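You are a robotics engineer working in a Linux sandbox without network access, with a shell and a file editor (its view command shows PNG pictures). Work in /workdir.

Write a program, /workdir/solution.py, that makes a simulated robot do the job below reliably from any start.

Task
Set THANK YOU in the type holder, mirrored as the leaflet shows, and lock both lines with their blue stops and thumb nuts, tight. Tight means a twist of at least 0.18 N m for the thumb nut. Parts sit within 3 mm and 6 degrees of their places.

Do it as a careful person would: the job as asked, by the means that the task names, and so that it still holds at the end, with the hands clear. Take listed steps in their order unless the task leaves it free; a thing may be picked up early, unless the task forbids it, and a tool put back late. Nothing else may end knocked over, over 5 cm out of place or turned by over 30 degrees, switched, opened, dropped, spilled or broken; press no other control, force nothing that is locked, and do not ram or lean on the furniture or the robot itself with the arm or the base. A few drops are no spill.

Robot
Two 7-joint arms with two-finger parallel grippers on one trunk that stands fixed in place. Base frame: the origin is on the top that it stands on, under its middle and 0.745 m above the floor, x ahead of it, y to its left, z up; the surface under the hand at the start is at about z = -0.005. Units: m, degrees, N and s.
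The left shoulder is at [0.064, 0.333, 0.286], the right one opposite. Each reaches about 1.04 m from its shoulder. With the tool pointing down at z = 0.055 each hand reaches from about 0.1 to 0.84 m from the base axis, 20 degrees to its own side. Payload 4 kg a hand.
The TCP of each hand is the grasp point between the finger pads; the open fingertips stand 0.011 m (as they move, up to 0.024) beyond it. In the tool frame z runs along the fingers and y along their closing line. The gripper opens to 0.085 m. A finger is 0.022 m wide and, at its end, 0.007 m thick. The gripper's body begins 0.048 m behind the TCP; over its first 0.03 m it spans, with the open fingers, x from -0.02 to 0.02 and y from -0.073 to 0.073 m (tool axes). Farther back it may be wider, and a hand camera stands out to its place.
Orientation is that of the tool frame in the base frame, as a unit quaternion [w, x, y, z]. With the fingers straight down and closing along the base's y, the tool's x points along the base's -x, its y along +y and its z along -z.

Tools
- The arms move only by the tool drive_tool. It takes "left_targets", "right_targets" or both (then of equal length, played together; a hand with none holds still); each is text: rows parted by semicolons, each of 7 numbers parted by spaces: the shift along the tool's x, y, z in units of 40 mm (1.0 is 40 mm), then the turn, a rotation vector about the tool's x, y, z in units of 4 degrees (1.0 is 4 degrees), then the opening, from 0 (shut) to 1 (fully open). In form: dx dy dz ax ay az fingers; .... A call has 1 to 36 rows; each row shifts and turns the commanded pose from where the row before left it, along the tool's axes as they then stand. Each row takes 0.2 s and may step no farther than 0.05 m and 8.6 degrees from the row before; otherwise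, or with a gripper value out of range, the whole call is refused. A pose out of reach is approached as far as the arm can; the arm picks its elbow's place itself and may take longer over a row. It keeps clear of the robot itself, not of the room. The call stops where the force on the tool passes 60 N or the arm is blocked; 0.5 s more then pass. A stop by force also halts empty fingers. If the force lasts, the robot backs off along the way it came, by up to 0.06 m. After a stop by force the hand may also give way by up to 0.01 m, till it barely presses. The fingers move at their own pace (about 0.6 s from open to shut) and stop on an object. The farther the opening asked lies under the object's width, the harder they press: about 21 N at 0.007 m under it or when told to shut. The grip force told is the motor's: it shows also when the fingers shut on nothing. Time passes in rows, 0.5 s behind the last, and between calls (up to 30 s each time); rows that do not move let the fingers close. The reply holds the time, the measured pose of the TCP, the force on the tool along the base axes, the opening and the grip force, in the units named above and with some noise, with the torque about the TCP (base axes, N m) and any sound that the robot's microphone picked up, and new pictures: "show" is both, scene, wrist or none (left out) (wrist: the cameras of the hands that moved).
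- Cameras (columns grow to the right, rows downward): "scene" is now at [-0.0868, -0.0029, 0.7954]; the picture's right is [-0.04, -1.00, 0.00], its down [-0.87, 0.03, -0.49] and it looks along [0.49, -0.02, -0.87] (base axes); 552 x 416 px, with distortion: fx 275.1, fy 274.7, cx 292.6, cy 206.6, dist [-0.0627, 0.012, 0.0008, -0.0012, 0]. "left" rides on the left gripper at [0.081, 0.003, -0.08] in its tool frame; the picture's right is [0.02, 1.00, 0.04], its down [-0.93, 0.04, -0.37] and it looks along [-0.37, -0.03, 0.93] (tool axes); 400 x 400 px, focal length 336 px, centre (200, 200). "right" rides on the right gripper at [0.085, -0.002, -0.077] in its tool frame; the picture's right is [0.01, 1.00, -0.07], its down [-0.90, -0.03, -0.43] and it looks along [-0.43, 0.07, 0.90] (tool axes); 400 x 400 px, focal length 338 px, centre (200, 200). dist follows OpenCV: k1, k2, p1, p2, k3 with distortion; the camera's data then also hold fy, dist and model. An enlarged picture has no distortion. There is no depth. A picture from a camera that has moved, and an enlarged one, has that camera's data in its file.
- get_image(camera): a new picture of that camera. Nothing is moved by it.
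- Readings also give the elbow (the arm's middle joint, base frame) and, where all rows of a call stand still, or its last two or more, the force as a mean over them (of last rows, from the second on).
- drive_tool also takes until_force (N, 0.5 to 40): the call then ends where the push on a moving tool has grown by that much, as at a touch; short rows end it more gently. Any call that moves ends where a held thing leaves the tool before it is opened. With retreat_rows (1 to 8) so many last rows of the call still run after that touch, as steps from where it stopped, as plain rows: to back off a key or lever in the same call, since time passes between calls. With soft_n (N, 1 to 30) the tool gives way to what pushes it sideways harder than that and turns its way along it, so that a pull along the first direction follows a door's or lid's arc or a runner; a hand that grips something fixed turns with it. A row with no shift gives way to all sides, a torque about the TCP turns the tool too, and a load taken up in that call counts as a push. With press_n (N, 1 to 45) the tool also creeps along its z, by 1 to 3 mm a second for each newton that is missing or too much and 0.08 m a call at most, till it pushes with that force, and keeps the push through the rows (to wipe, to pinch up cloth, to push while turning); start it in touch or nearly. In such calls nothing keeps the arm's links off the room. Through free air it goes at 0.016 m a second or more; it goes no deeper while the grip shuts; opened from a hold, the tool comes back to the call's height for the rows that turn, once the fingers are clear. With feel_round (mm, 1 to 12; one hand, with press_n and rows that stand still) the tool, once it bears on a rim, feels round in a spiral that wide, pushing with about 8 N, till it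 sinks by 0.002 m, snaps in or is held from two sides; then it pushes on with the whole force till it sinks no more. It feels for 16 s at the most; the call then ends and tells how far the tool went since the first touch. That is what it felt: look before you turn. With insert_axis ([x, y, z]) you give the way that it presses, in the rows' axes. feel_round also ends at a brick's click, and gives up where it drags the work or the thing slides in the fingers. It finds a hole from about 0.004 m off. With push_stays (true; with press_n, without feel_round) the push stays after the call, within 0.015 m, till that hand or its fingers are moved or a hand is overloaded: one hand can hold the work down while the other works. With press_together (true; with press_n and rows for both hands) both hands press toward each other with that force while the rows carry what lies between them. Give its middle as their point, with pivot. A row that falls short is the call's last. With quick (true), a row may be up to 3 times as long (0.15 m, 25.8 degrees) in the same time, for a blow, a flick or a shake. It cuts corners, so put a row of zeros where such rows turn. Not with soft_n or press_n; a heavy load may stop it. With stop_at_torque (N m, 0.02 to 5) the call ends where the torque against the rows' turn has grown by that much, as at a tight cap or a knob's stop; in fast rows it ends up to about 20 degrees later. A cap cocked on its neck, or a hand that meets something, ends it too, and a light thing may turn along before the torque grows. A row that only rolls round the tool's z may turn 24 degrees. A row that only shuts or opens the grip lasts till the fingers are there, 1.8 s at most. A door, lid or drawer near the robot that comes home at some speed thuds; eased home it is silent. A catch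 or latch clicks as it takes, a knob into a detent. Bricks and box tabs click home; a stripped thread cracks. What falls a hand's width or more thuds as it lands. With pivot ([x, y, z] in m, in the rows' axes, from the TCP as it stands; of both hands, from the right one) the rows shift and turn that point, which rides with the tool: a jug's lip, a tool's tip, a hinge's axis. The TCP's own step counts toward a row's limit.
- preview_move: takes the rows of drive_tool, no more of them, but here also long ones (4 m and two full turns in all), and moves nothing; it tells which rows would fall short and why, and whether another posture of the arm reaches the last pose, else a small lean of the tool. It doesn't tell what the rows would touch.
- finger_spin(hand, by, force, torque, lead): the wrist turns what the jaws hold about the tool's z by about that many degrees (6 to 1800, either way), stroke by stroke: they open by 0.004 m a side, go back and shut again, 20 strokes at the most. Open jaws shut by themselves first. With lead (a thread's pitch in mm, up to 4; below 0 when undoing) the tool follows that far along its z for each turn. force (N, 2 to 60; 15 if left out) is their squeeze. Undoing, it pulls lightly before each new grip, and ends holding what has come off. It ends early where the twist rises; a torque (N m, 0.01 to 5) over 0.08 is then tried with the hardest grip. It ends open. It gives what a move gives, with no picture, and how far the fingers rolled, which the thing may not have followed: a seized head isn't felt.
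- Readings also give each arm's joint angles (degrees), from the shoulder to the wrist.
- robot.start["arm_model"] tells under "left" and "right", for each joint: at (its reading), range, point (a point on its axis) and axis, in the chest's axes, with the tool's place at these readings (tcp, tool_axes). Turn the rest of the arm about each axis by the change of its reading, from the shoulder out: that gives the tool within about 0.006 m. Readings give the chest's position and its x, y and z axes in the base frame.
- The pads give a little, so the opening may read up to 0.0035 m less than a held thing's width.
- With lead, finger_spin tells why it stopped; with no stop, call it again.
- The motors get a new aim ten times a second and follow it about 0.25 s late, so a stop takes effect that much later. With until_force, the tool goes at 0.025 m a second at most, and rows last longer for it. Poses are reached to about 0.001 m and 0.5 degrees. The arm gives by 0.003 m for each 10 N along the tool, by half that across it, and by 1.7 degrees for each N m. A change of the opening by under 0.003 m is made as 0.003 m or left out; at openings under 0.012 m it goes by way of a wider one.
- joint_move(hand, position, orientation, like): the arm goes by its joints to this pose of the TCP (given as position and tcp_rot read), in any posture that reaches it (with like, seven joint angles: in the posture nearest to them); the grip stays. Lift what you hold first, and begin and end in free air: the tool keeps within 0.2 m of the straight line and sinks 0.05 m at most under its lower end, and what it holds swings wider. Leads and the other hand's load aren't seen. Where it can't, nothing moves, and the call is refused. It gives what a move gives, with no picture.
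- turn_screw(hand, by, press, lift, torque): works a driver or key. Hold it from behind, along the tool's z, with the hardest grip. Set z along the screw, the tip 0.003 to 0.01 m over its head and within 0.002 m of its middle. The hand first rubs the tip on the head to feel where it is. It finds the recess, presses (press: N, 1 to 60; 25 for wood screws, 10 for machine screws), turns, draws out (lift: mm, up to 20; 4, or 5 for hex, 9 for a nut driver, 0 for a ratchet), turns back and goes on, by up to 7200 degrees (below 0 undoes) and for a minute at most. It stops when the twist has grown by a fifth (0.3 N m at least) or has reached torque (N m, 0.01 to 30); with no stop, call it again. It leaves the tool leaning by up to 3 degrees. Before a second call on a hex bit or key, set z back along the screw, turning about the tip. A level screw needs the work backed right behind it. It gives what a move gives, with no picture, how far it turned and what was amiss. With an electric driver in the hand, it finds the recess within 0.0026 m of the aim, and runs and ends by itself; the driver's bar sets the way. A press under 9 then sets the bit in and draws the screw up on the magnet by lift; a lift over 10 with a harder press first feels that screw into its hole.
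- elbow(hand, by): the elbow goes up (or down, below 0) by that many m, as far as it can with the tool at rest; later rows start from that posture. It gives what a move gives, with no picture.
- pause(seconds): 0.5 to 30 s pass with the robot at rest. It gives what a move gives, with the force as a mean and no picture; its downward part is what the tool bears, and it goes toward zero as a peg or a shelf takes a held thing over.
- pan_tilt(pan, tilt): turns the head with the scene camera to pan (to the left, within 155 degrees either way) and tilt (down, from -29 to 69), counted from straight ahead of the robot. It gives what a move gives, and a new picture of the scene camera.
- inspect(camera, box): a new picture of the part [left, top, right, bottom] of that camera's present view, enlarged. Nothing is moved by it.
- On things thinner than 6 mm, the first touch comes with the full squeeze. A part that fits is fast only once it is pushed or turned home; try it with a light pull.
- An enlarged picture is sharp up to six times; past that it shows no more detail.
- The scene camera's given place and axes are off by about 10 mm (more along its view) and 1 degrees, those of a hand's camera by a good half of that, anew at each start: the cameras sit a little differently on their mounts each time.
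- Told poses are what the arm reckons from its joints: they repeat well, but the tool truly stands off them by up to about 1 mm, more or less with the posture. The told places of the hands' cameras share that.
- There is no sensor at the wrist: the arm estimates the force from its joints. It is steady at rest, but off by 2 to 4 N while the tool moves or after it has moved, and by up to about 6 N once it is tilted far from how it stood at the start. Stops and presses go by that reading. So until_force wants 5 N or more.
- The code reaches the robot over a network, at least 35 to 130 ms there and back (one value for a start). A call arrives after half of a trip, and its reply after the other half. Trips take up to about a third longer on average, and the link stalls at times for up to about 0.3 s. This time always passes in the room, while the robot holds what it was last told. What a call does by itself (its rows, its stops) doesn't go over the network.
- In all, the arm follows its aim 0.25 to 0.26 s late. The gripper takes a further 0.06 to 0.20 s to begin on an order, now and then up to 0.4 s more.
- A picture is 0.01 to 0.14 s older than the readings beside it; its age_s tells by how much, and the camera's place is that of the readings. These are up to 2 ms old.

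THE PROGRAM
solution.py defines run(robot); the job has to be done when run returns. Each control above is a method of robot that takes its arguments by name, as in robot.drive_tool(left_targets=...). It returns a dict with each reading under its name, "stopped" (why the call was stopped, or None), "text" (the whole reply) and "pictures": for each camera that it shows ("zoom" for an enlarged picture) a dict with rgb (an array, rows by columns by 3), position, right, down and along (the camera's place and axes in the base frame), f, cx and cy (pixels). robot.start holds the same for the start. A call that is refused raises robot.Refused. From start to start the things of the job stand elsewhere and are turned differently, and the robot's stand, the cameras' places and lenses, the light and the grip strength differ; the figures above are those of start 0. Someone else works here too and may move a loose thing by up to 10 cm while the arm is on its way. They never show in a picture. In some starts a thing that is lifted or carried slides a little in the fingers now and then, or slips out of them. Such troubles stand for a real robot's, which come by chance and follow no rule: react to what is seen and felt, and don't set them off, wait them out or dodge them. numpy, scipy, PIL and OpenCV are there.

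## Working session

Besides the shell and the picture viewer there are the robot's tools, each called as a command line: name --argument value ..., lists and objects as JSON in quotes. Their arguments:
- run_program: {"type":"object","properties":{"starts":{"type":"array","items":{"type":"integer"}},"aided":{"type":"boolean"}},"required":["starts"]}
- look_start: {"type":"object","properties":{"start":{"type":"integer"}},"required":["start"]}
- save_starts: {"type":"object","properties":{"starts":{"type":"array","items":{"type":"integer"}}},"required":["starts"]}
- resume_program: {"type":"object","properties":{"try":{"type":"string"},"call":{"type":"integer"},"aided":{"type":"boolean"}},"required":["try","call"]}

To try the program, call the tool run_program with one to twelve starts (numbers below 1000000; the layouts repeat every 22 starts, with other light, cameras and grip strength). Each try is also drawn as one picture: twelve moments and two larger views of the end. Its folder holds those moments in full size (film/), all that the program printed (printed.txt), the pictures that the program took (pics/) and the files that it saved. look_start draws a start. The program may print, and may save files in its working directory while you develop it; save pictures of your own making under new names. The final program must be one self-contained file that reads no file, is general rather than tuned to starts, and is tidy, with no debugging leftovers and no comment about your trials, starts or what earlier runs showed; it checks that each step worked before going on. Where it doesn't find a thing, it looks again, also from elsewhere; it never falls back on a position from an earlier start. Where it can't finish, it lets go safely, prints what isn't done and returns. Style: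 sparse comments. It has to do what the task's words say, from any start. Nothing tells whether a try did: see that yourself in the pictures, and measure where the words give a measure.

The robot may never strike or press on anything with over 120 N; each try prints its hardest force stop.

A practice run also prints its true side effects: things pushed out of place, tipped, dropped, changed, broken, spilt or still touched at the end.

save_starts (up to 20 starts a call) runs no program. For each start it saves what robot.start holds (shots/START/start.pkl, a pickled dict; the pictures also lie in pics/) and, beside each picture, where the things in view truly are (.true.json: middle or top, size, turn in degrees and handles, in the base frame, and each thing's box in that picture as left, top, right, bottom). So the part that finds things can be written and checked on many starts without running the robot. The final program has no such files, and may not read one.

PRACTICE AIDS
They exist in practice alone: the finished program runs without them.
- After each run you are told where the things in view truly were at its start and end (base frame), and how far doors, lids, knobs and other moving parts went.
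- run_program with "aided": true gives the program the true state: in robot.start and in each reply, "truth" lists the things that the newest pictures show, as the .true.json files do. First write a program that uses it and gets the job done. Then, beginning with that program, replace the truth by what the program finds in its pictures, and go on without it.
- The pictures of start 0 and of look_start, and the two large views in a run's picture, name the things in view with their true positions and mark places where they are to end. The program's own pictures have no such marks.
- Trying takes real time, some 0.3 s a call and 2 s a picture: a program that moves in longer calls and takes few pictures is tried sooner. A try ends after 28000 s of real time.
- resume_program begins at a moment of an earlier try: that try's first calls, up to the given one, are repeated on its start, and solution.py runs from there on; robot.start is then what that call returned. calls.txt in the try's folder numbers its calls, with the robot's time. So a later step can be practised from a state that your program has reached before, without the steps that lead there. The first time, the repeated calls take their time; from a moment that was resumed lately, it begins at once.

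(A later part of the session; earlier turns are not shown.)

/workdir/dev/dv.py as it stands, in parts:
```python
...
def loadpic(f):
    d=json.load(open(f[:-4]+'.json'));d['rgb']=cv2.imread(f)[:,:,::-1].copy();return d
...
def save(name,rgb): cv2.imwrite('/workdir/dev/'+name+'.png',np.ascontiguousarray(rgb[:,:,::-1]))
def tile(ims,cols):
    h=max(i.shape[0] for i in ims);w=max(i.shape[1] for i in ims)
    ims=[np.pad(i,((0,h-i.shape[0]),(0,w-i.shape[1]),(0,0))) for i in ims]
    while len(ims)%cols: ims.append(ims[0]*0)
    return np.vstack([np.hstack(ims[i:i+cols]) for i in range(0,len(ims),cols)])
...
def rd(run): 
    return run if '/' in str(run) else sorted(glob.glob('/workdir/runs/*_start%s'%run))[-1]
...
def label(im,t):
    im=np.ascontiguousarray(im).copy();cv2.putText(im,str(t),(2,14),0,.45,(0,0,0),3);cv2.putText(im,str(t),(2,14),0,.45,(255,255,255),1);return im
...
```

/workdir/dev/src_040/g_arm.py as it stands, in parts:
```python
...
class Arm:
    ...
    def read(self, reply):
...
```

run_program --starts '[122,123,124,125,126,127,128,129,130,131,143,182]'

```text
start 122: the program ran to its end; ended at 1514 s after 714 calls; force stops 0; side effects: none; picture: runs/040_start122/film.png
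truly, at the start (base frame, m): letter t type middle [0.508, -0.422, 0.008], turned 98.0 degrees; letter h type middle [0.358, -0.66, 0.008], turned 99.0 degrees; letter a type middle [0.586, -0.4, 0.008], turned -67.0 degrees; letter n type middle [0.178, -0.347, 0.008], turned -69.0 degrees; letter k type middle [0.639, -0.638, 0.008], turned -124.0 degrees; letter y type middle [0.244, -0.528, 0.008], turned 10.0 degrees; letter o type middle [0.527, -0.464, 0.008], turned 2.0 degrees; letter u type middle [0.676, -0.668, 0.008], turned 128.0 degrees; short spacing block middle [0.289, -0.196, 0.006], turned 85.0 degrees; end stop middle [0.418, -0.304, 0.006], turned -63.0 degrees; long spacing block middle [0.282, -0.438, 0.006], turned 51.0 degrees; end stop middle [0.179, -0.235, 0.006], turned 103.0 degrees; thumb nut middle [0.264, -0.271, 0.002], turned -136.0 degrees; thumb nut middle [0.332, -0.492, 0.002], turned 151.0 degrees; leaflet middle [0.489, -0.131, 0.125], turned -46.0 degrees; type board middle [0.485, -0.622, 0.0], turned -49.0 degrees
truly, at the end (base frame, m): letter a type middle [0.383, -0.389, 0.019], turned -49.0 degrees; letter n type middle [0.372, -0.376, 0.019], turned 131.0 degrees; letter k type middle [0.362, -0.364, 0.019], turned -48.0 degrees; letter u type middle [0.337, -0.405, 0.019], turned -48.0 degrees; end stop middle [0.341, -0.34, 0.017], turned -48.0 degrees; long spacing block middle [0.373, -0.446, 0.017], turned -49.0 degrees; end stop middle [0.316, -0.381, 0.017], turned -48.0 degrees; thumb nut middle [0.309, -0.374, 0.021], turned 45.0 degrees; thumb nut middle [0.334, -0.333, 0.021], turned 88.0 degrees; type board middle [0.485, -0.622, 0.0], turned -49.0 degrees
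THANK YOU is set and both lines are locked.

start 123: the program ran to its end; ended at 1012 s after 409 calls; force stops 0; side effects: none; picture: runs/040_start123/film.png
truly, at the start (base frame, m): letter t type middle [0.51, -0.749, 0.003], turned -127.0 degrees; letter h type middle [0.458, -0.398, 0.003], turned 118.0 degrees; letter a type middle [0.284, -0.406, 0.003], turned 128.0 degrees; letter n type middle [0.495, -0.6, 0.011], turned 150.0 degrees; letter k type middle [0.345, -0.507, 0.003], turned -60.0 degrees; letter y type middle [0.596, -0.579, 0.003], turned 169.0 degrees; letter o type middle [0.505, -0.465, 0.003], turned 3.0 degrees; letter u type middle [0.38, -0.716, 0.003], turned -152.0 degrees; short spacing block middle [0.323, -0.542, 0.001], turned 136.0 degrees; end stop middle [0.371, -0.164, 0.001], turned 61.0 degrees; long spacing block middle [0.29, -0.251, 0.001], turned -67.0 degrees; thumb nut middle [0.303, -0.482, -0.002], turned -159.0 degrees; leaflet middle [0.594, -0.293, 0.115], turned -45.0 degrees; type board middle [0.484, -0.591, -0.004], turned -45.0 degrees
truly, at the end (base frame, m): letter t type middle [0.51, -0.749, 0.003], turned -127.0 degrees; letter h type middle [0.458, -0.398, 0.003], turned 118.0 degrees; letter a type middle [0.284, -0.406, 0.003], turned 128.0 degrees; letter n type middle [0.495, -0.6, 0.011], turned 150.0 degrees; letter k type middle [0.345, -0.507, 0.003], turned -60.0 degrees; letter y type middle [0.596, -0.579, 0.003], turned 169.0 degrees; letter o type middle [0.505, -0.465, 0.003], turned 3.0 degrees; letter u type middle [0.38, -0.716, 0.003], turned -152.0 degrees; short spacing block middle [0.447, -0.447, -0.003], turned 5.0 degrees; end stop middle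 [0.371, -0.164, 0.001], turned 61.0 degrees; long spacing block middle [0.29, -0.251, 0.001], turned -67.0 degrees; thumb nut middle [0.303, -0.482, -0.002], turned -159.0 degrees; leaflet middle [0.594, -0.293, 0.115], turned -45.0 degrees; type board middle [0.484, -0.591, -0.004], turned -45.0 degrees
Stopped because the short spacing block of line 1 could not be set. Not done: the short spacing block of line 1 is not set; the long spacing block of line 2 is not set; the T of line 1 is not set; the H of line 1 is not set; the A of line 1 is not set; the N of line 1 is not set; the K of line 1 is not set; the Y of line 2 is not set; the O of line 2 is not set; the U of line 2 is not set; the stop of line 1 is not set; the stop of line 2 is not set; the nut of line 1 is not set; the nut of line 2 is not set.

start 124: the simulator could not run this start; take another

start 125: the program ran to its end; ended at 1714 s after 766 calls; force stops 0; side effects: none; picture: runs/040_start125/film.png
truly, at the start (base frame, m): letter t type middle [0.657, -0.637, 0.008], turned 42.0 degrees; letter h type middle [0.349, -0.727, 0.008], turned -52.0 degrees; letter a type middle [0.618, -0.614, 0.008], turned 97.0 degrees; letter n type middle [0.266, -0.28, 0.008], turned -28.0 degrees; letter y type middle [0.545, -0.595, 0.008], turned -159.0 degrees; letter o type middle [0.397, -0.62, 0.016], turned -141.0 degrees; letter u type middle [0.333, -0.61, 0.008], turned -160.0 degrees; short spacing block middle [0.238, -0.632, 0.006], turned 10.0 degrees; end stop middle [0.175, -0.553, 0.006], turned -133.0 degrees; long spacing block middle [0.34, -0.53, 0.006], turned 20.0 degrees; end stop middle [0.053, -0.167, 0.006], turned 138.0 degrees;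 thumb nut middle [0.221, -0.352, 0.003], turned -13.0 degrees; leaflet middle [0.537, -0.301, 0.122], turned -42.0 degrees; type board middle [0.472, -0.646, 0.001], turned -51.0 degrees
truly, at the end (base frame, m): letter t type middle [0.399, -0.467, 0.019], turned -45.0 degrees; letter h type middle [0.388, -0.457, 0.019], turned -45.0 degrees; letter a type middle [0.377, -0.445, 0.019], turned -45.0 degrees; letter n type middle [0.365, -0.433, 0.019], turned -45.0 degrees; letter k type middle [0.354, -0.422, 0.019], turned -45.0 degrees; letter y type middle [0.356, -0.487, 0.019], turned -45.0 degrees; letter o type middle [0.344, -0.475, 0.019], turned 135.0 degrees; letter u type middle [0.333, -0.463, 0.019], turned -45.0 degrees; short spacing block middle [0.406, -0.475, 0.017], turned -45.0 degrees; end stop middle [0.332, -0.4, 0.017], turned -45.0 degrees; long spacing block middle [0.37, -0.501, 0.017], turned -45.0 degrees; end stop middle [0.311, -0.442, 0.017], turned -44.0 degrees; thumb nut middle [0.304, -0.435, 0.021], turned -85.0 degrees; thumb nut middle [0.326, -0.393, 0.021], turned -13.0 degrees; type board middle [0.472, -0.646, 0.001], turned -51.0 degrees
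THANK YOU is set and both lines are locked.

start 126: the program ran to its end; ended at 1639 s after 765 calls; force stops 0; side effects: none; picture: runs/040_start126/film.png
truly, at the start (base frame, m): letter t type middle [0.327, -0.504, 0.007], turned -140.0 degrees; letter h type middle [0.58, -0.625, 0.007], turned -28.0 degrees; letter a type middle [0.253, -0.462, 0.007], turned -118.0 degrees; letter n type middle [0.325, -0.451, 0.007], turned -68.0 degrees; letter k type middle [0.398, -0.612, 0.007], turned 172.0 degrees; letter y type middle [0.122, -0.233, 0.007], turned -28.0 degrees; letter o type middle [0.54, -0.445, 0.014], turned -93.0 degrees; letter u type middle [0.399, -0.667, 0.007], turned 148.0 degrees; short spacing block middle [0.205, -0.329, 0.005], turned 33.0 degrees; end stop middle [0.024, -0.246, 0.005], turned -121.0 degrees; long spacing block middle [0.355, -0.237, 0.005], turned -71.0 degrees; end stop middle [0.169, -0.372, 0.005], turned 156.0 degrees; thumb nut middle [0.205, -0.146, 0.001], turned 47.0 degrees; leaflet middle [0.519, -0.123, 0.12], turned -37.0 degrees; type board middle [0.492, -0.487, 0.0], turned -38.0 degrees
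truly, at the end (base frame, m): letter t type middle [0.362, -0.333, 0.018], turned -42.0 degrees; letter h type middle [0.351, -0.323, 0.018], turned -42.0 degrees; letter a type middle [0.339, -0.312, 0.018], turned -42.0 degrees; letter n type middle [0.327, -0.301, 0.018], turned -42.0 degrees; letter k type middle [0.315, -0.291, 0.018], turned -42.0 degrees; letter y type middle [0.32, -0.355, 0.018], turned -42.0 degrees; letter o type middle [0.308, -0.344, 0.018], turned -42.0 degrees; letter u type middle [0.296, -0.333, 0.018], turned -42.0 degrees; short spacing block middle [0.37, -0.341, 0.016], turned -42.0 degrees; end stop middle [0.274, -0.313, 0.016], turned -42.0 degrees; long spacing block middle [0.335, -0.368, 0.016], turned -42.0 degrees; end stop middle [0.293, -0.271, 0.016], turned -42.0 degrees; thumb nut middle [0.266, -0.306, 0.02], turned 162.0 degrees; thumb nut middle [0.285, -0.264, 0.02], turned 111.0 degrees; leaflet middle [0.519, -0.123, 0.12], turned -37.0 degrees
THANK YOU is set and both lines are locked.

start 127: the program ran to its end; ended at 1695 s after 744 calls; force stops 0; side effects: none; picture: runs/040_start127/film.png
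truly, at the start (base frame, m): 
truly, at the end (base frame, m): 
THANK YOU is set and both lines are locked.

start 128: the program ran to its end; ended at 1541 s after 724 calls; force stops 0; side effects: none; picture: runs/040_start128/film.png
truly, at the start (base frame, m): letter t type middle [0.214, -0.415, 0.002], turned 104.0 degrees; letter h type middle [0.428, -0.69, 0.002], turned 13.0 degrees; letter a type middle [0.602, -0.611, 0.002], turned -35.0 degrees; letter n type middle [0.22, -0.349, 0.002], turned -154.0 degrees; letter k type middle [0.283, -0.488, 0.002], turned -145.0 degrees; letter y type middle [0.501, -0.372, 0.002], turned 139.0 degrees; letter o type middle [0.33, -0.649, 0.002], turned -19.0 degrees; letter u type middle [0.446, -0.492, 0.01], turned -79.0 degrees; short spacing block middle [0.309, -0.537, 0.0], turned -177.0 degrees; end stop middle [0.232, -0.492, 0.0], turned 45.0 degrees; long spacing block middle [0.221, -0.183, 0.0], turned -10.0 degrees; end stop middle [0.312, -0.429, 0.0], turned 8.0 degrees; thumb nut middle [0.447, -0.311, -0.003], turned -25.0 degrees; thumb nut middle [0.366, -0.234, -0.003], turned -4.0 degrees; type board middle [0.51, -0.52, -0.005], turned -38.0 degrees; leaflet middle [0.524, -0.132, 0.13], turned -38.0 degrees
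truly, at the end (base frame, m): letter h type middle [0.392, -0.366, 0.013], turned -46.0 degrees; letter a type middle [0.381, -0.354, 0.013], turned -46.0 degrees; letter n type middle [0.37, -0.342, 0.013], turned 134.0 degrees; letter k type middle [0.359, -0.331, 0.013], turned -46.0 degrees; letter o type middle [0.347, -0.383, 0.013], turned -46.0 degrees; letter u type middle [0.336, -0.372, 0.013], turned -46.0 degrees; end stop middle [0.315, -0.35, 0.011], turned -46.0 degrees; long spacing block middle [0.373, -0.41, 0.011], turned -46.0 degrees; end stop middle [0.337, -0.308, 0.011], turned -46.0 degrees; thumb nut middle [0.308, -0.342, 0.016], turned 68.0 degrees; thumb nut middle [0.33, -0.301, 0.016], turned 31.0 degrees; type board middle [0.51, -0.52, -0.005], turned -38.0 degrees
THANK YOU is set and both lines are locked.

start 129: the program ran to its end; ended at 1598 s after 749 calls; force stops 0; side effects: none; picture: runs/040_start129/film.png
truly, at the start (base frame, m): letter h type middle [0.298, -0.484, 0.005], turned 36.0 degrees; letter a type middle [0.283, -0.435, 0.005], turned -29.0 degrees; letter n type middle [0.464, -0.522, 0.012], turned -133.0 degrees; letter k type middle [0.531, -0.443, 0.005], turned 134.0 degrees; letter o type middle [0.459, -0.41, 0.005], turned -146.0 degrees; letter u type middle [0.573, -0.626, 0.005], turned -16.0 degrees; short spacing block middle [0.221, -0.224, 0.003], turned -21.0 degrees; end stop middle [0.227, -0.45, 0.003], turned -156.0 degrees; long spacing block middle [0.272, -0.189, 0.003], turned -138.0 degrees; end stop middle [0.337, -0.205, 0.003], turned 44.0 degrees; thumb nut middle [0.459, -0.346, -0.001], turned -123.0 degrees; thumb nut middle [0.205,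 -0.284, -0.001], turned 178.0 degrees; leaflet middle [0.517, -0.154, 0.13], turned -43.0 degrees; type board middle [0.471, -0.561, -0.002], turned -45.0 degrees
truly, at the end (base frame, m): letter t type middle [0.382, -0.388, 0.016], turned -50.0 degrees; letter h type middle [0.372, -0.377, 0.016], turned -50.0 degrees; letter a type middle [0.362, -0.365, 0.016], turned -50.0 degrees; letter n type middle [0.351, -0.352, 0.016], turned 130.0 degrees; letter k type middle [0.341, -0.34, 0.016], turned -50.0 degrees; letter y type middle [0.337, -0.404, 0.016], turned -50.0 degrees; letter o type middle [0.327, -0.391, 0.016], turned 131.0 degrees; letter u type middle [0.316, -0.379, 0.016], turned -49.0 degrees; short spacing block middle [0.389, -0.397, 0.014], turned -50.0 degrees; end stop middle [0.321, -0.316, 0.014], turned -49.0 degrees; long spacing block middle [0.35, -0.42, 0.014], turned 130.0 degrees; end stop middle [0.296, -0.355, 0.014], turned -50.0 degrees; thumb nut middle [0.315, -0.309, 0.018], turned 177.0 degrees; thumb nut middle [0.29, -0.348, 0.018], turned 8.0 degrees
THANK YOU is set and both lines are locked.

start 130: the program ran to its end; ended at 1383 s after 652 calls; force stops 0; side effects: none; picture: runs/040_start130/film.png
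truly, at the start (base frame, m): letter t type middle [0.543, 0.28, 0.009], turned -142.0 degrees; letter h type middle [0.474, 0.577, 0.009], turned 45.0 degrees; letter a type middle [0.68, 0.323, 0.009], turned 90.0 degrees; letter n type middle [0.722, 0.443, 0.009], turned 33.0 degrees; letter k type middle [0.692, 0.6, 0.009], turned -18.0 degrees; letter y type middle [0.421, 0.211, 0.009], turned 120.0 degrees; letter o type middle [0.708, 0.64, 0.009], turned 168.0 degrees; letter u type middle [0.811, 0.48, 0.009], turned -22.0 degrees; short spacing block middle [0.384, 0.433, 0.007], turned -122.0 degrees; end stop middle [0.466, 0.162, 0.007], turned 10.0 degrees; long spacing block middle [0.599, 0.26, 0.007], turned -137.0 degrees; end stop middle [0.436, 0.085, 0.007], turned -70.0 degrees; thumb nut middle [0.224, 0.259, 0.004], turned 14.0 degrees; thumb nut middle [0.394, 0.177, 0.004], turned -169.0 degrees; leaflet middle [0.24, 0.566, 0.14], turned 43.0 degrees; type board middle [0.611, 0.489, 0.002], turned 47.0 degrees
truly, at the end (base frame, m): letter h type middle [0.428, 0.384, 0.02], turned 47.0 degrees; letter a type middle [0.417, 0.372, 0.02], turned 47.0 degrees; letter n type middle [0.406, 0.36, 0.02], turned 47.0 degrees; letter k type middle [0.395, 0.349, 0.02], turned 47.0 degrees; letter y type middle [0.46, 0.352, 0.02], turned 47.0 degrees; letter o type middle [0.449, 0.34, 0.02], turned -133.0 degrees; letter u type middle [0.437, 0.329, 0.02], turned 47.0 degrees; short spacing block middle [0.446, 0.404, 0.018], turned -133.0 degrees; end stop middle [0.375, 0.327, 0.018], turned 46.0 degrees; long spacing block middle [0.474, 0.367, 0.018], turned -133.0 degrees; end stop middle [0.417, 0.306, 0.018], turned 46.0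 degrees; thumb nut middle [0.41, 0.298, 0.022], turned 125.0 degrees; thumb nut middle [0.367, 0.319, 0.022], turned 11.0 degrees; leaflet middle [0.24, 0.566, 0.14], turned 43.0 degrees; type board middle [0.611, 0.489, 0.002], turned 47.0 degrees
THANK YOU is set and both lines are locked.

start 131: the program ran to its end; ended at 1317 s after 629 calls; force stops 0; side effects: none; picture: runs/040_start131/film.png
truly, at the start (base frame, m): letter t type middle [0.642, 0.508, 0.016], turned 75.0 degrees; letter h type middle [0.733, 0.376, 0.008], turned -72.0 degrees; letter a type middle [0.616, 0.237, 0.008], turned 122.0 degrees; letter n type middle [0.359, 0.103, 0.008], turned -114.0 degrees; letter k type middle [0.656, 0.261, 0.008], turned 166.0 degrees; letter y type middle [0.403, 0.371, 0.008], turned -34.0 degrees; letter o type middle [0.705, 0.457, 0.016], turned -61.0 degrees; letter u type middle [0.464, 0.167, 0.008], turned 117.0 degrees; short spacing block middle [0.346, -0.026, 0.006], turned 94.0 degrees; end stop middle [0.407, -0.022, 0.006], turned 103.0 degrees; long spacing block middle [0.516, 0.169, 0.006], turned 141.0 degrees; end stop middle [0.291, 0.258, 0.006], turned 144.0 degrees; thumb nut middle [0.345, 0.336, 0.002], turned -125.0 degrees; thumb nut middle [0.322, 0.155, 0.002], turned -160.0 degrees; leaflet middle [0.331, 0.532, 0.134], turned 50.0 degrees; type board middle [0.632, 0.436, 0.001], turned 48.0 degrees
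truly, at the end (base frame, m): letter h type middle [0.433, 0.313, 0.019], turned 46.0 degrees; letter a type middle [0.421, 0.301, 0.019], turned 46.0 degrees; letter n type middle [0.409, 0.288, 0.019], turned -134.0 degrees; letter k type middle [0.398, 0.277, 0.019], turned 46.0 degrees; letter o type middle [0.453, 0.267, 0.019], turned 46.0 degrees; letter u type middle [0.442, 0.255, 0.019], turned 46.0 degrees; short spacing block middle [0.451, 0.332, 0.017], turned -134.0 degrees; end stop middle [0.42, 0.233, 0.017], turned 46.0 degrees; long spacing block middle [0.48, 0.295, 0.017], turned -134.0 degrees; end stop middle [0.377, 0.254, 0.017], turned 46.0 degrees; thumb nut middle [0.369, 0.246, 0.022], turned -57.0 degrees; thumb nut middle [0.412, 0.225, 0.022], turned -18.0 degrees; leaflet middle [0.331, 0.532, 0.134], turned 50.0 degrees; type board middle [0.632, 0.436, 0.001], turned 48.0 degrees
THANK YOU is set and both lines are locked.

start 143: the program ran to its end; ended at 1848 s after 842 calls; force stops 0; side effects: none; picture: runs/040_start143/film.png
truly, at the start (base frame, m): letter t type middle [0.422, -0.593, 0.012], turned 81.0 degrees; letter h type middle [0.5, -0.541, 0.004], turned 106.0 degrees; letter a type middle [0.385, -0.79, 0.004], turned -1.0 degrees; letter n type middle [0.318, -0.304, 0.004], turned -174.0 degrees; letter k type middle [0.274, -0.706, 0.004], turned 75.0 degrees; letter y type middle [0.218, -0.542, 0.004], turned 5.0 degrees; letter o type middle [0.318, -0.36, 0.004], turned 73.0 degrees; letter u type middle [0.189, -0.611, 0.004], turned 49.0 degrees; short spacing block middle [0.026, -0.264, 0.002], turned 59.0 degrees; end stop middle [0.132, -0.278, 0.002], turned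 -125.0 degrees; long spacing block middle [0.146, -0.46, 0.002], turned 98.0 degrees; end stop middle [0.052, -0.423, 0.002], turned 165.0 degrees; thumb nut middle [0.27, -0.242, -0.001], turned 82.0 degrees; thumb nut middle [0.127, -0.537, -0.001], turned 53.0 degrees; leaflet middle [0.487, -0.284, 0.134], turned -56.0 degrees
truly, at the end (base frame, m): letter t type middle [0.298, -0.428, 0.016], turned -51.0 degrees; letter h type middle [0.288, -0.416, 0.016], turned 129.0 degrees; letter a type middle [0.277, -0.403, 0.016], turned -51.0 degrees; letter n type middle [0.266, -0.389, 0.016], turned 129.0 degrees; letter k type middle [0.256, -0.376, 0.016], turned -51.0 degrees; letter y type middle [0.251, -0.444, 0.016], turned -51.0 degrees; letter o type middle [0.24, -0.431, 0.016], turned -51.0 degrees; letter u type middle [0.229, -0.417, 0.016], turned -51.0 degrees; short spacing block middle [0.305, -0.437, 0.014], turned -51.0 degrees; end stop middle [0.236, -0.352, 0.014], turned -51.0 degrees; long spacing block middle [0.264, -0.461, 0.014], turned 129.0 degrees; end stop middle [0.209, -0.393, 0.014], turned -51.0 degrees; thumb nut middle [0.202, -0.384, 0.018], turned -176.0 degrees; thumb nut middle [0.229, -0.343, 0.018], turned 3.0 degrees; type board middle [0.379, -0.58, -0.003], turned -59.0 degrees
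THANK YOU is set and both lines are locked.

start 182: the program ran to its end; ended at 1641 s after 627 calls; force stops 0; side effects: th k on the floor; picture: runs/040_start182/film.png
truly, at the start (base frame, m): letter t type middle [0.264, 0.387, 0.005], turned -84.0 degrees; letter h type middle [0.073, 0.607, 0.005], turned -67.0 degrees; letter a type middle [0.024, 0.544, 0.005], turned -83.0 degrees; letter k type middle [0.314, 0.314, 0.005], turned 16.0 degrees; letter y type middle [0.308, 0.408, 0.005], turned 80.0 degrees; letter o type middle [0.292, 0.591, 0.005], turned -58.0 degrees; end stop middle [0.221, -0.146, 0.003], turned 111.0 degrees; long spacing block middle [0.097, 0.101, 0.003], turned 47.0 degrees; end stop middle [0.067, 0.195, 0.003], turned 166.0 degrees; thumb nut middle [0.313, 0.019, -0.001], turned -28.0 degrees; thumb nut middle [0.212, 0.096, -0.001], turned 99.0 degrees; type board middle [0.167, 0.498, -0.003], turned 95.0 degrees
truly, at the end (base frame, m): letter t type middle [0.118, 0.309, 0.016], turned 95.0 degrees; letter h type middle [0.119, 0.294, 0.016], turned 94.0 degrees; letter a type middle [0.121, 0.277, 0.016], turned 94.0 degrees; letter n type middle [0.123, 0.26, 0.016], turned -86.0 degrees; letter y type middle [0.308, 0.408, 0.005], turned 80.0 degrees; letter o type middle [0.292, 0.591, 0.005], turned -58.0 degrees; letter u type middle [0.347, -0.11, 0.004], turned -140.0 degrees; end stop middle [0.221, -0.146, 0.003], turned 111.0 degrees; long spacing block middle [0.165, 0.317, 0.014], turned -86.0 degrees; end stop middle [0.067, 0.195, 0.003], turned 166.0 degrees; thumb nut middle [0.313, 0.019, -0.001], turned -28.0 degrees; thumb nut middle [0.212, 0.096, -0.001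], turned 99.0 degrees; small tea carton middle [0.323, -0.458, 0.026], turned 96.0 degrees; small tea carton middle [0.328, -0.533, 0.026], turned 93.0 degrees; small tea carton middle [0.243, -0.464, 0.026], turned 91.0 degrees; small tea carton middle [0.334, -0.607, 0.026], turned 98.0 degrees
Stopped because no K was found. Not done: the K of line 1 is not set; the Y of line 2 is not set; the O of line 2 is not set; the U of line 2 is not set; the stop of line 1 is not set; the stop of line 2 is not set; the nut of line 1 is not set; the nut of line 2 is not set.
```

View /workdir/runs/040_start123/film.png

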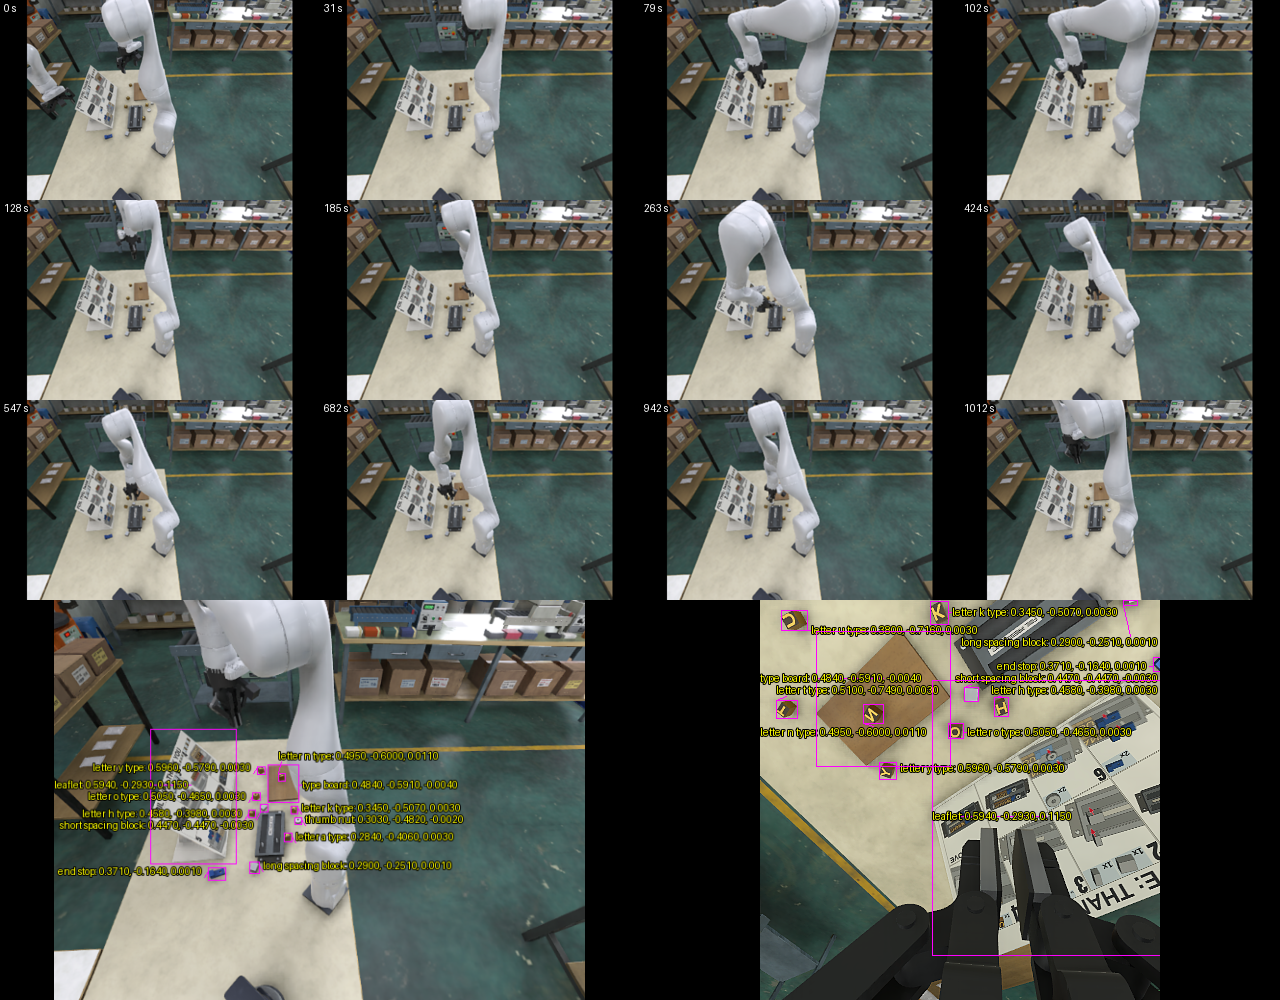

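View /workdir/runs/040_start182/film.png

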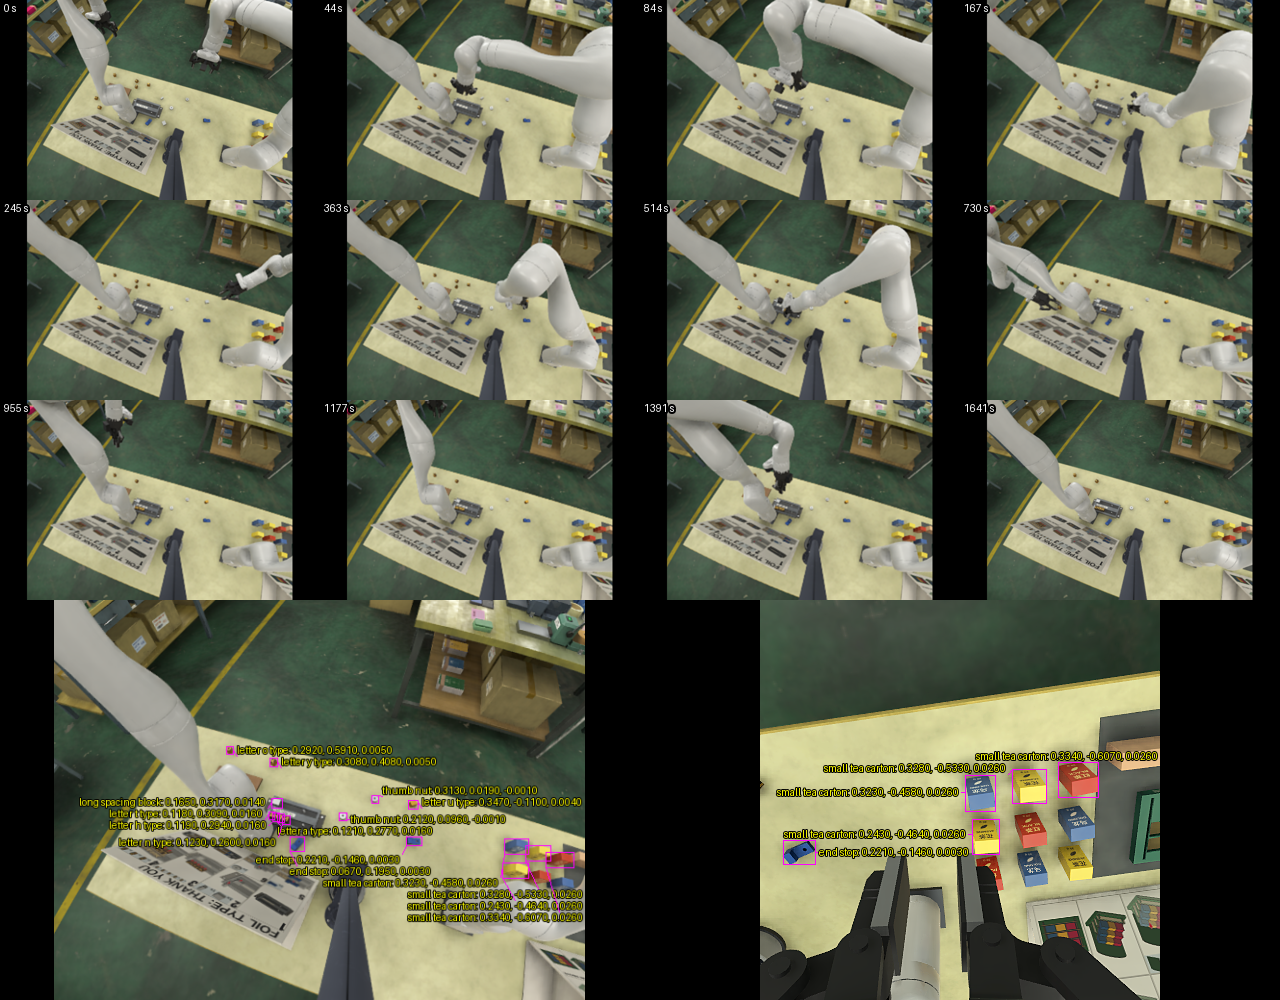

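```bash
cd /workdir && for s in 123 182; do echo == $s; awk '{printf "%s", ($4=="drive_tool"?"d":$4=="inspect"?"I":$4=="get_image"?"G":$4=="elbow"?"e":$4=="joint_move"?"J":"?"); if(NF>4) printf "[%s:%s]",$1,substr($0,index($0,$5),50); if($1%50==0) printf " |%d %ds\n",$1,$2}' runs/040_start$s/calls.txt; echo; ls runs/040_start$s/pics | grep png | head -3;  ls runs/040_start$s/pics | grep -c png; done
```

```text
== 123
GddJddJdddGdGdGdGdeGdGdGdGdGdGdGIIIIIIIIIIIIIIIIII |50 100s
IIIIIdGIIIIIIIIIIIIIIIIIIIIIdGIdIdIdddddddIdIddddd |100 183s
ddIdIdddddddIdIddddddddIdeIdIdIdIdIdIdIdGIdIdIdddd |150 383s
dddIdIdddddddIdIdddddddIdIdeIdIdddddddeIdIddddddde |200 517s
IdIdddddddIdIdddddddIdIdIdIdddddddeIdIdddddddeIdId |250 636s
ddddddIdIdddddddIdIdddddddIdIdddddddIdIdddddddeIdI |300 751s
dddddddIdIdddddddIdIdddddddeIdIdddddddeIdIddddddde |350 874s
deIdIdddddddeIdIdddddddedeIdIdddddddeIdIdddddddeId |400 993s
Idddddddd
000_left.png
000_right.png
000_scene.png
132
== 182
GddJddJddGdGdGdGdGdGdGdGdeGdeGdGIIIIIIIIIIIIIIIIII |50 94s
IIIIIIIIdGIIIIIIIIIIIIIIIIIIIIIIdGIdIdIddddddIdddd |100 186s
dddIdeIdIdddddddIdddddIdIddddddIdddddddIdIdIddIdId |150 320s
IdeIdIdIdddddeIdddddIdGIIdIdIdGIIIIIIIIIIdGIdIdIdd |200 450s
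dddIdddddeIdIddddddIdddddddIddeddGdeGdGdeGdGdGdIdI |250 602s
dddddddddeIdddddeIdIddddddIdddddddIdeIdIdddddddGII |300 717s
IdIdIdddddedIddddddddIdIdIddddddIdddddddIdIdIddddd |350 827s
dddGIIIIIIIIIIIIIIIIIIIIIIIdGIIIIIIIIIIIIIIIdGIIII |400 928s
IIIIIIIIIIIIIIIdGIIIIIIIIdddGIIIIIIIIIIIIddeGIIIII |450 1057s
IIIIIIIIdedJdGIIIIIIdddGIIIIIIIIIIIddGIIIIIIIIIIII |500 1203s
IIIIIdGIIIIIIdddGIIIIIIIIIIIIIdddGIIdeGIIIIIIIIIII |550 1334s
IdGIIIIIIIdIdeIdIdIddIddIddIdIdIdIdeIdIdIdIdIdIdId |600 1562s
deddddIdIdIdIdeIdIdIdeIdIdd
000_left.png
000_right.png
000_scene.png
345
```

```bash
cd /workdir && cat > dev/pics.py <<'EOF'
exec(open('/workdir/dev/dv.py').read())
run,lo,hi,cols,size=sys.argv[1],*map(int,sys.argv[2:6])
fs=[f for f in sorted(glob.glob(rd(run)+'/pics/*.png')) if lo<=int(os.path.basename(f)[:3])<=hi]
ims=[]
for f in fs:
    d=loadpic(f)
    print(os.path.basename(f),np.round(d['position'],3),np.round(d['along'],2))
    ims.append(label(cv2.resize(d['rgb'],(size,size),interpolation=cv2.INTER_AREA),os.path.basename(f)[:3]))
save(sys.argv[6] if len(sys.argv)>6 else 'a',tile(ims,cols))
EOF
ls runs/040_start123/pics | grep png | sed -n '60,75p' | tr '\n' ' '; python3 dev/pics.py 123 58 81 6 220; awk '$4=="inspect"||$4=="get_image"{n++} $1>=335&&$1<=356{print $1,$2,$4,n}' runs/040_start182/calls.txt | tr '\n' ';'; sed -n 84,112p runs/040_start123/calls.txt | tr '\n' ';'
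```

```text
096_zoom.png 099_right.png 100_zoom.png 103_zoom.png 105_zoom.png 114_zoom.png 117_zoom.png 126_zoom.png 128_zoom.png 138_zoom.png 140_zoom.png 150_zoom.png 153_zoom.png 156_zoom.png 158_zoom.png 161_zoom.png 058_zoom.png [ 0.385 -0.277  0.386] [-0.15 -0.45 -0.88]
059_zoom.png [ 0.385 -0.277  0.386] [-0.15 -0.45 -0.88]
061_zoom.png [ 0.385 -0.277  0.386] [-0.15 -0.45 -0.88]
062_zoom.png [ 0.385 -0.277  0.386] [-0.15 -0.45 -0.88]
063_zoom.png [ 0.385 -0.277  0.386] [-0.15 -0.45 -0.88]
065_zoom.png [ 0.385 -0.277  0.386] [-0.15 -0.45 -0.88]
066_zoom.png [ 0.385 -0.277  0.386] [-0.15 -0.45 -0.88]
067_zoom.png [ 0.385 -0.277  0.386] [-0.15 -0.45 -0.88]
068_zoom.png [ 0.385 -0.277  0.386] [-0.15 -0.45 -0.88]
071_right.png [ 0.553 -0.527  0.385] [-0.29 -0.38 -0.88]
072_zoom.png [ 0.553 -0.527  0.385] [-0.29 -0.38 -0.88]
073_zoom.png [ 0.553 -0.527  0.385] [-0.29 -0.38 -0.88]
075_zoom.png [ 0.553 -0.527  0.385] [-0.29 -0.38 -0.88]
076_zoom.png [ 0.553 -0.527  0.385] [-0.29 -0.38 -0.88]
077_zoom.png [ 0.553 -0.527  0.385] [-0.29 -0.38 -0.88]
078_zoom.png [ 0.553 -0.527  0.385] [-0.29 -0.38 -0.88]
079_zoom.png [ 0.553 -0.527  0.385] [-0.29 -0.38 -0.88]
080_zoom.png [ 0.553 -0.527  0.385] [-0.29 -0.38 -0.88]
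335 797.1 drive_tool 135;336 798.3 drive_tool 135;337 800.3 drive_tool 135;338 801.7 drive_tool 135;339 803.3 drive_tool 135;340 805.2 drive_tool 135;341 805.3 inspect 136;342 816.3 drive_tool 136;343 816.4 inspect 137;344 817.8 drive_tool 137;345 817.8 inspect 138;346 819.4 drive_tool 138;347 821.6 drive_tool 138;348 822.8 drive_tool 138;349 824.6 drive_tool 138;350 827.3 drive_tool 138;351 828.3 drive_tool 138;352 829.5 drive_tool 138;353 832.1 drive_tool 138;354 832.2 get_image 139;355 832.4 inspect 140;356 835.5 inspect 141;84 157.8 s drive_tool;85 157.9 s inspect;86 159.5 s drive_tool;87 161.6 s drive_tool;88 163.0 s drive_tool;89 164.6 s drive_tool;90 166.5 s drive_tool;91 167.7 s drive_tool;92 173.9 s drive_tool;93 174.0 s inspect;94 175.3 s drive_tool;95 175.4 s inspect;96 176.9 s drive_tool;97 179.1 s drive_tool;98 180.3 s drive_tool;99 181.7 s drive_tool;100 183.7 s drive_tool;101 184.8 s drive_tool;102 191.6 s drive_tool;103 191.7 s inspect;104 193.0 s drive_tool;105 193.1 s inspect;106 194.7 s drive_tool;107 196.8 s drive_tool;108 197.9 s drive_tool;109 199.2 s drive_tool;110 201.2 s drive_tool;111 202.4 s drive_tool;112 209.0 s drive_tool;
```

View /workdir/dev/a.png

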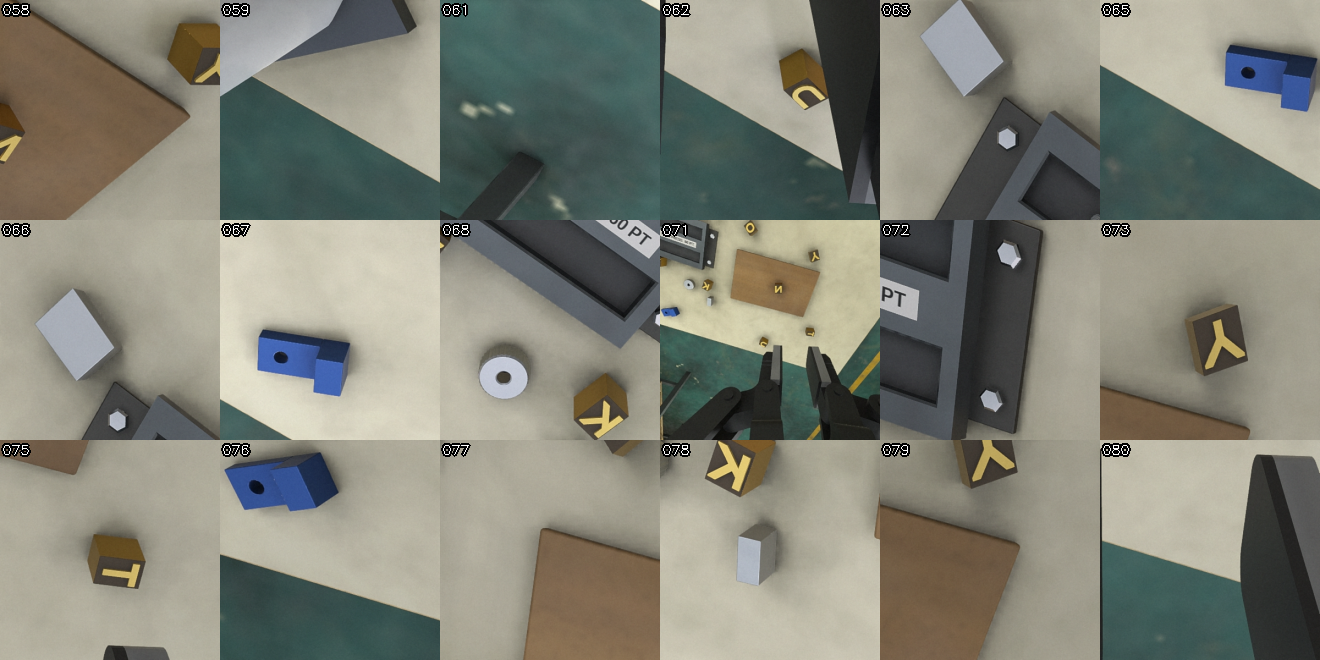

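```bash
cd /workdir && python3 dev/pics.py 123 103 240 7 190 | awk '{print}' | cut -c1-70; grep -c . runs/040_start123/calls.txt; cat runs/040_start123/pics/117_zoom.json | head -c 600
```

```text
103_zoom.png [ 0.36  -0.568  0.193] [-0.31  0.36 -0.88]
105_zoom.png [ 0.384 -0.592  0.159] [-0.31  0.36 -0.88]
114_zoom.png [ 0.38  -0.587  0.185] [-0.41  0.46 -0.79]
117_zoom.png [ 0.399 -0.607  0.144] [-0.42  0.45 -0.79]
126_zoom.png [ 0.337 -0.548  0.201] [-0.19  0.25 -0.95]
128_zoom.png [ 0.367 -0.575  0.172] [-0.19  0.25 -0.95]
138_zoom.png [ 0.336 -0.547  0.201] [-0.19  0.25 -0.95]
140_zoom.png [ 0.366 -0.574  0.172] [-0.19  0.24 -0.95]
150_zoom.png [ 0.458 -0.417  0.222] [-0.44 -0.04 -0.9 ]
153_zoom.png [ 0.318 -0.443  0.229] [ 0.25  0.17 -0.95]
156_zoom.png [ 0.389 -0.374  0.234] [-0.25 -0.06 -0.97]
158_zoom.png [ 0.297 -0.418  0.23 ] [ 0.22  0.19 -0.96]
161_zoom.png [ 0.37  -0.339  0.231] [-0.29 -0.09 -0.95]
163_zoom.png [ 0.253 -0.372  0.226] [ 0.32  0.13 -0.94]
166_zoom.png [ 0.352 -0.305  0.229] [-0.33 -0.11 -0.94]
168_zoom.png [ 0.233 -0.35   0.228] [ 0.28  0.16 -0.95]
171_right.png [ 0.254 -0.498  0.332] [ 0.36  0.3  -0.88]
172_zoom.png [ 0.254 -0.498  0.332] [ 0.36  0.3  -0.88]
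174_zoom.png [ 0.471 -0.526  0.174] [-0.36  0.55 -0.75]
176_zoom.png [ 0.485 -0.547  0.133] [-0.36  0.55 -0.75]
185_zoom.png [ 0.456 -0.501  0.189] [-0.27  0.45 -0.85]
187_zoom.png [ 0.474 -0.528  0.15 ] [-0.28  0.44 -0.85]
196_zoom.png [ 0.489 -0.547  0.159] [-0.43  0.66 -0.62]
198_zoom.png [ 0.499 -0.562  0.113] [-0.43  0.66 -0.62]
207_zoom.png [ 0.407 -0.432  0.194] [ 0.14 -0.41 -0.9 ]
209_zoom.png [ 0.386 -0.4    0.161] [ 0.14 -0.41 -0.9 ]
213_zoom.png [ 0.439 -0.472  0.195] [-0.16  0.3  -0.94]
215_zoom.png [ 0.458 -0.508  0.165] [-0.17  0.3  -0.94]
225_zoom.png [ 0.416 -0.444  0.193] [ 0.08 -0.34 -0.94]
227_zoom.png [ 0.394 -0.411  0.164] [ 0.08 -0.34 -0.94]
237_zoom.png [ 0.456 -0.492  0.188] [-0.18  0.43 -0.88]
239_zoom.png [ 0.473 -0.523  0.152] [-0.18  0.44 -0.88]
409
{"position": [0.3992, -0.6071, 0.1445], "right": [-0.6901, -0.7224, -0.0447], "down": [-0.5877, 0.5233, 0.617], "along": [-0.4223, 0.4521, -0.7857], "f": 786.0, "cx": 109.6, "cy": 257.5, "age_s": 0.037}
```

View /workdir/dev/a.png

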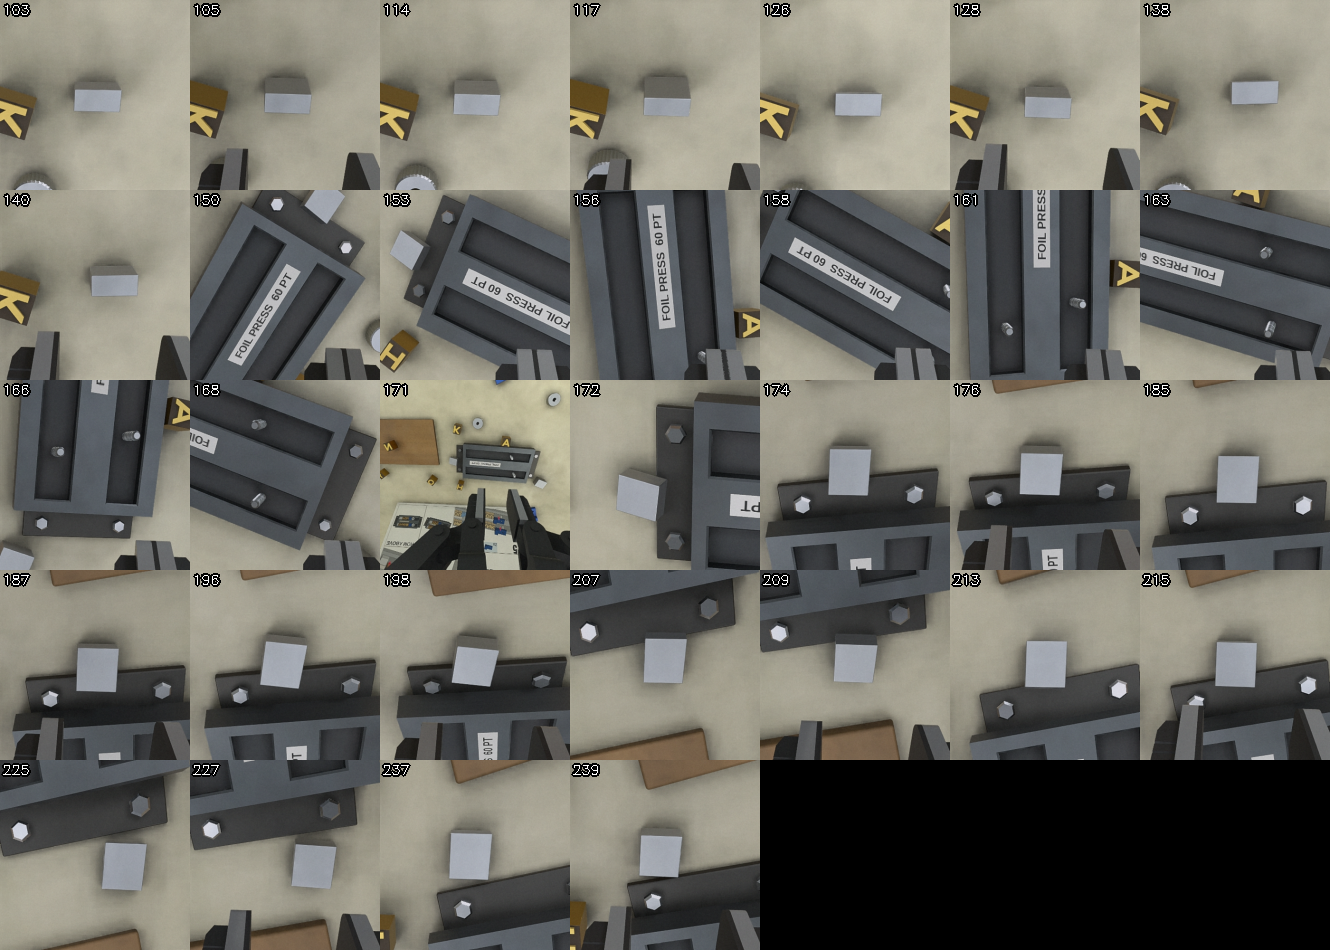

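```bash
cd /workdir && cat > solution.py <<'EOF'
def run(robot):
    s = robot.start
    side = "left" if s["left_position"][2] < s["right_position"][2] else "right"
    def show(r):
        print(r["time_s"], side, r[side + "_position"], r[side + "_opening"], r[side + "_grip_force"], r[side + "_wrist_force"], r.get("stopped"))
    show(s)
    print([l for l in s.get("text", "").splitlines() if "left_" not in l and "right_" not in l][:6])
    for _ in range(2):
        show(robot.drive_tool(**{side + "_targets": "0 0 0 0 0 0 0;0 0 0 0 0 0 0"}))
    show(robot.drive_tool(**{side + "_targets": "0 0 -0.3 0 0 0 0;0 0 -0.3 0 0 0 0"}))
EOF
```

```text
(no output)
```

resume_program --try "040_start123" --call 88

```text
start 123: the program ran to its end; ended at 166 s after 3 calls; force stops 0; side effects: none; picture: runs/041_start123/film.png
truly, at the start (base frame, m): letter t type middle [0.51, -0.749, 0.003], turned -127.0 degrees; letter h type middle [0.458, -0.398, 0.003], turned 118.0 degrees; letter a type middle [0.284, -0.406, 0.003], turned 128.0 degrees; letter n type middle [0.495, -0.6, 0.011], turned 150.0 degrees; letter k type middle [0.345, -0.507, 0.003], turned -60.0 degrees; letter y type middle [0.596, -0.579, 0.003], turned 169.0 degrees; letter o type middle [0.505, -0.465, 0.003], turned 3.0 degrees; letter u type middle [0.38, -0.716, 0.003], turned -152.0 degrees; short spacing block middle [0.323, -0.542, 0.001], turned 136.0 degrees; end stop middle [0.371, -0.164, 0.001], turned 61.0 degrees; long spacing block middle [0.29, -0.251, 0.001], turned -67.0 degrees; thumb nut middle [0.303, -0.482, -0.002], turned -159.0 degrees; leaflet middle [0.594, -0.293, 0.115], turned -45.0 degrees; type board middle [0.484, -0.591,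 -0.004], turned -45.0 degrees
truly, at the end (base frame, m): letter h type middle [0.458, -0.398, 0.003], turned 118.0 degrees; letter a type middle [0.284, -0.406, 0.003], turned 128.0 degrees; letter n type middle [0.495, -0.6, 0.011], turned 150.0 degrees; letter k type middle [0.345, -0.507, 0.003], turned -60.0 degrees; letter y type middle [0.596, -0.579, 0.003], turned 169.0 degrees; letter o type middle [0.505, -0.465, 0.003], turned 3.0 degrees; short spacing block middle [0.323, -0.541, 0.001], turned 136.0 degrees; end stop middle [0.371, -0.164, 0.001], turned 61.0 degrees; long spacing block middle [0.29, -0.251, 0.001], turned -67.0 degrees; thumb nut middle [0.303, -0.482, -0.002], turned -159.0 degrees; type board middle [0.484, -0.591, -0.004], turned -45.0 degrees; leaflet middle [0.594, -0.293, 0.115], turned -45.0 degrees
163.0 right [0.3257, -0.543, 0.0333] 0.0 24.3 [-1.6, -1.9, 5.4] None
['time_s: 163.0', "right joints allow a turn about the tool's z of: [240.0, -250.0]", 'chest position: [-0.0001, 0.0001, 0.2856]', 'chest axes: [[1.0, 0.0, 0.0001], [0.0, 1.0, -0.0001], [-0.0001, 0.0001, 1.0]]', 'head pan, tilt: [-51.9, 49.8]']
163.9 right [0.3257, -0.543, 0.0333] 0.0 23.9 [-1.6, -1.9, 5.4] None
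164.9 right [0.3257, -0.543, 0.0333] 0.0 24.4 [-1.4, -1.8, 5.7] None
165.8 right [0.3252, -0.5418, 0.0548] 0.0 27.1 [-2.6, -2.1, -2.0] stopped in row 2 (right hand): the held thing left the tool; the commanded pose is now the measured one
```

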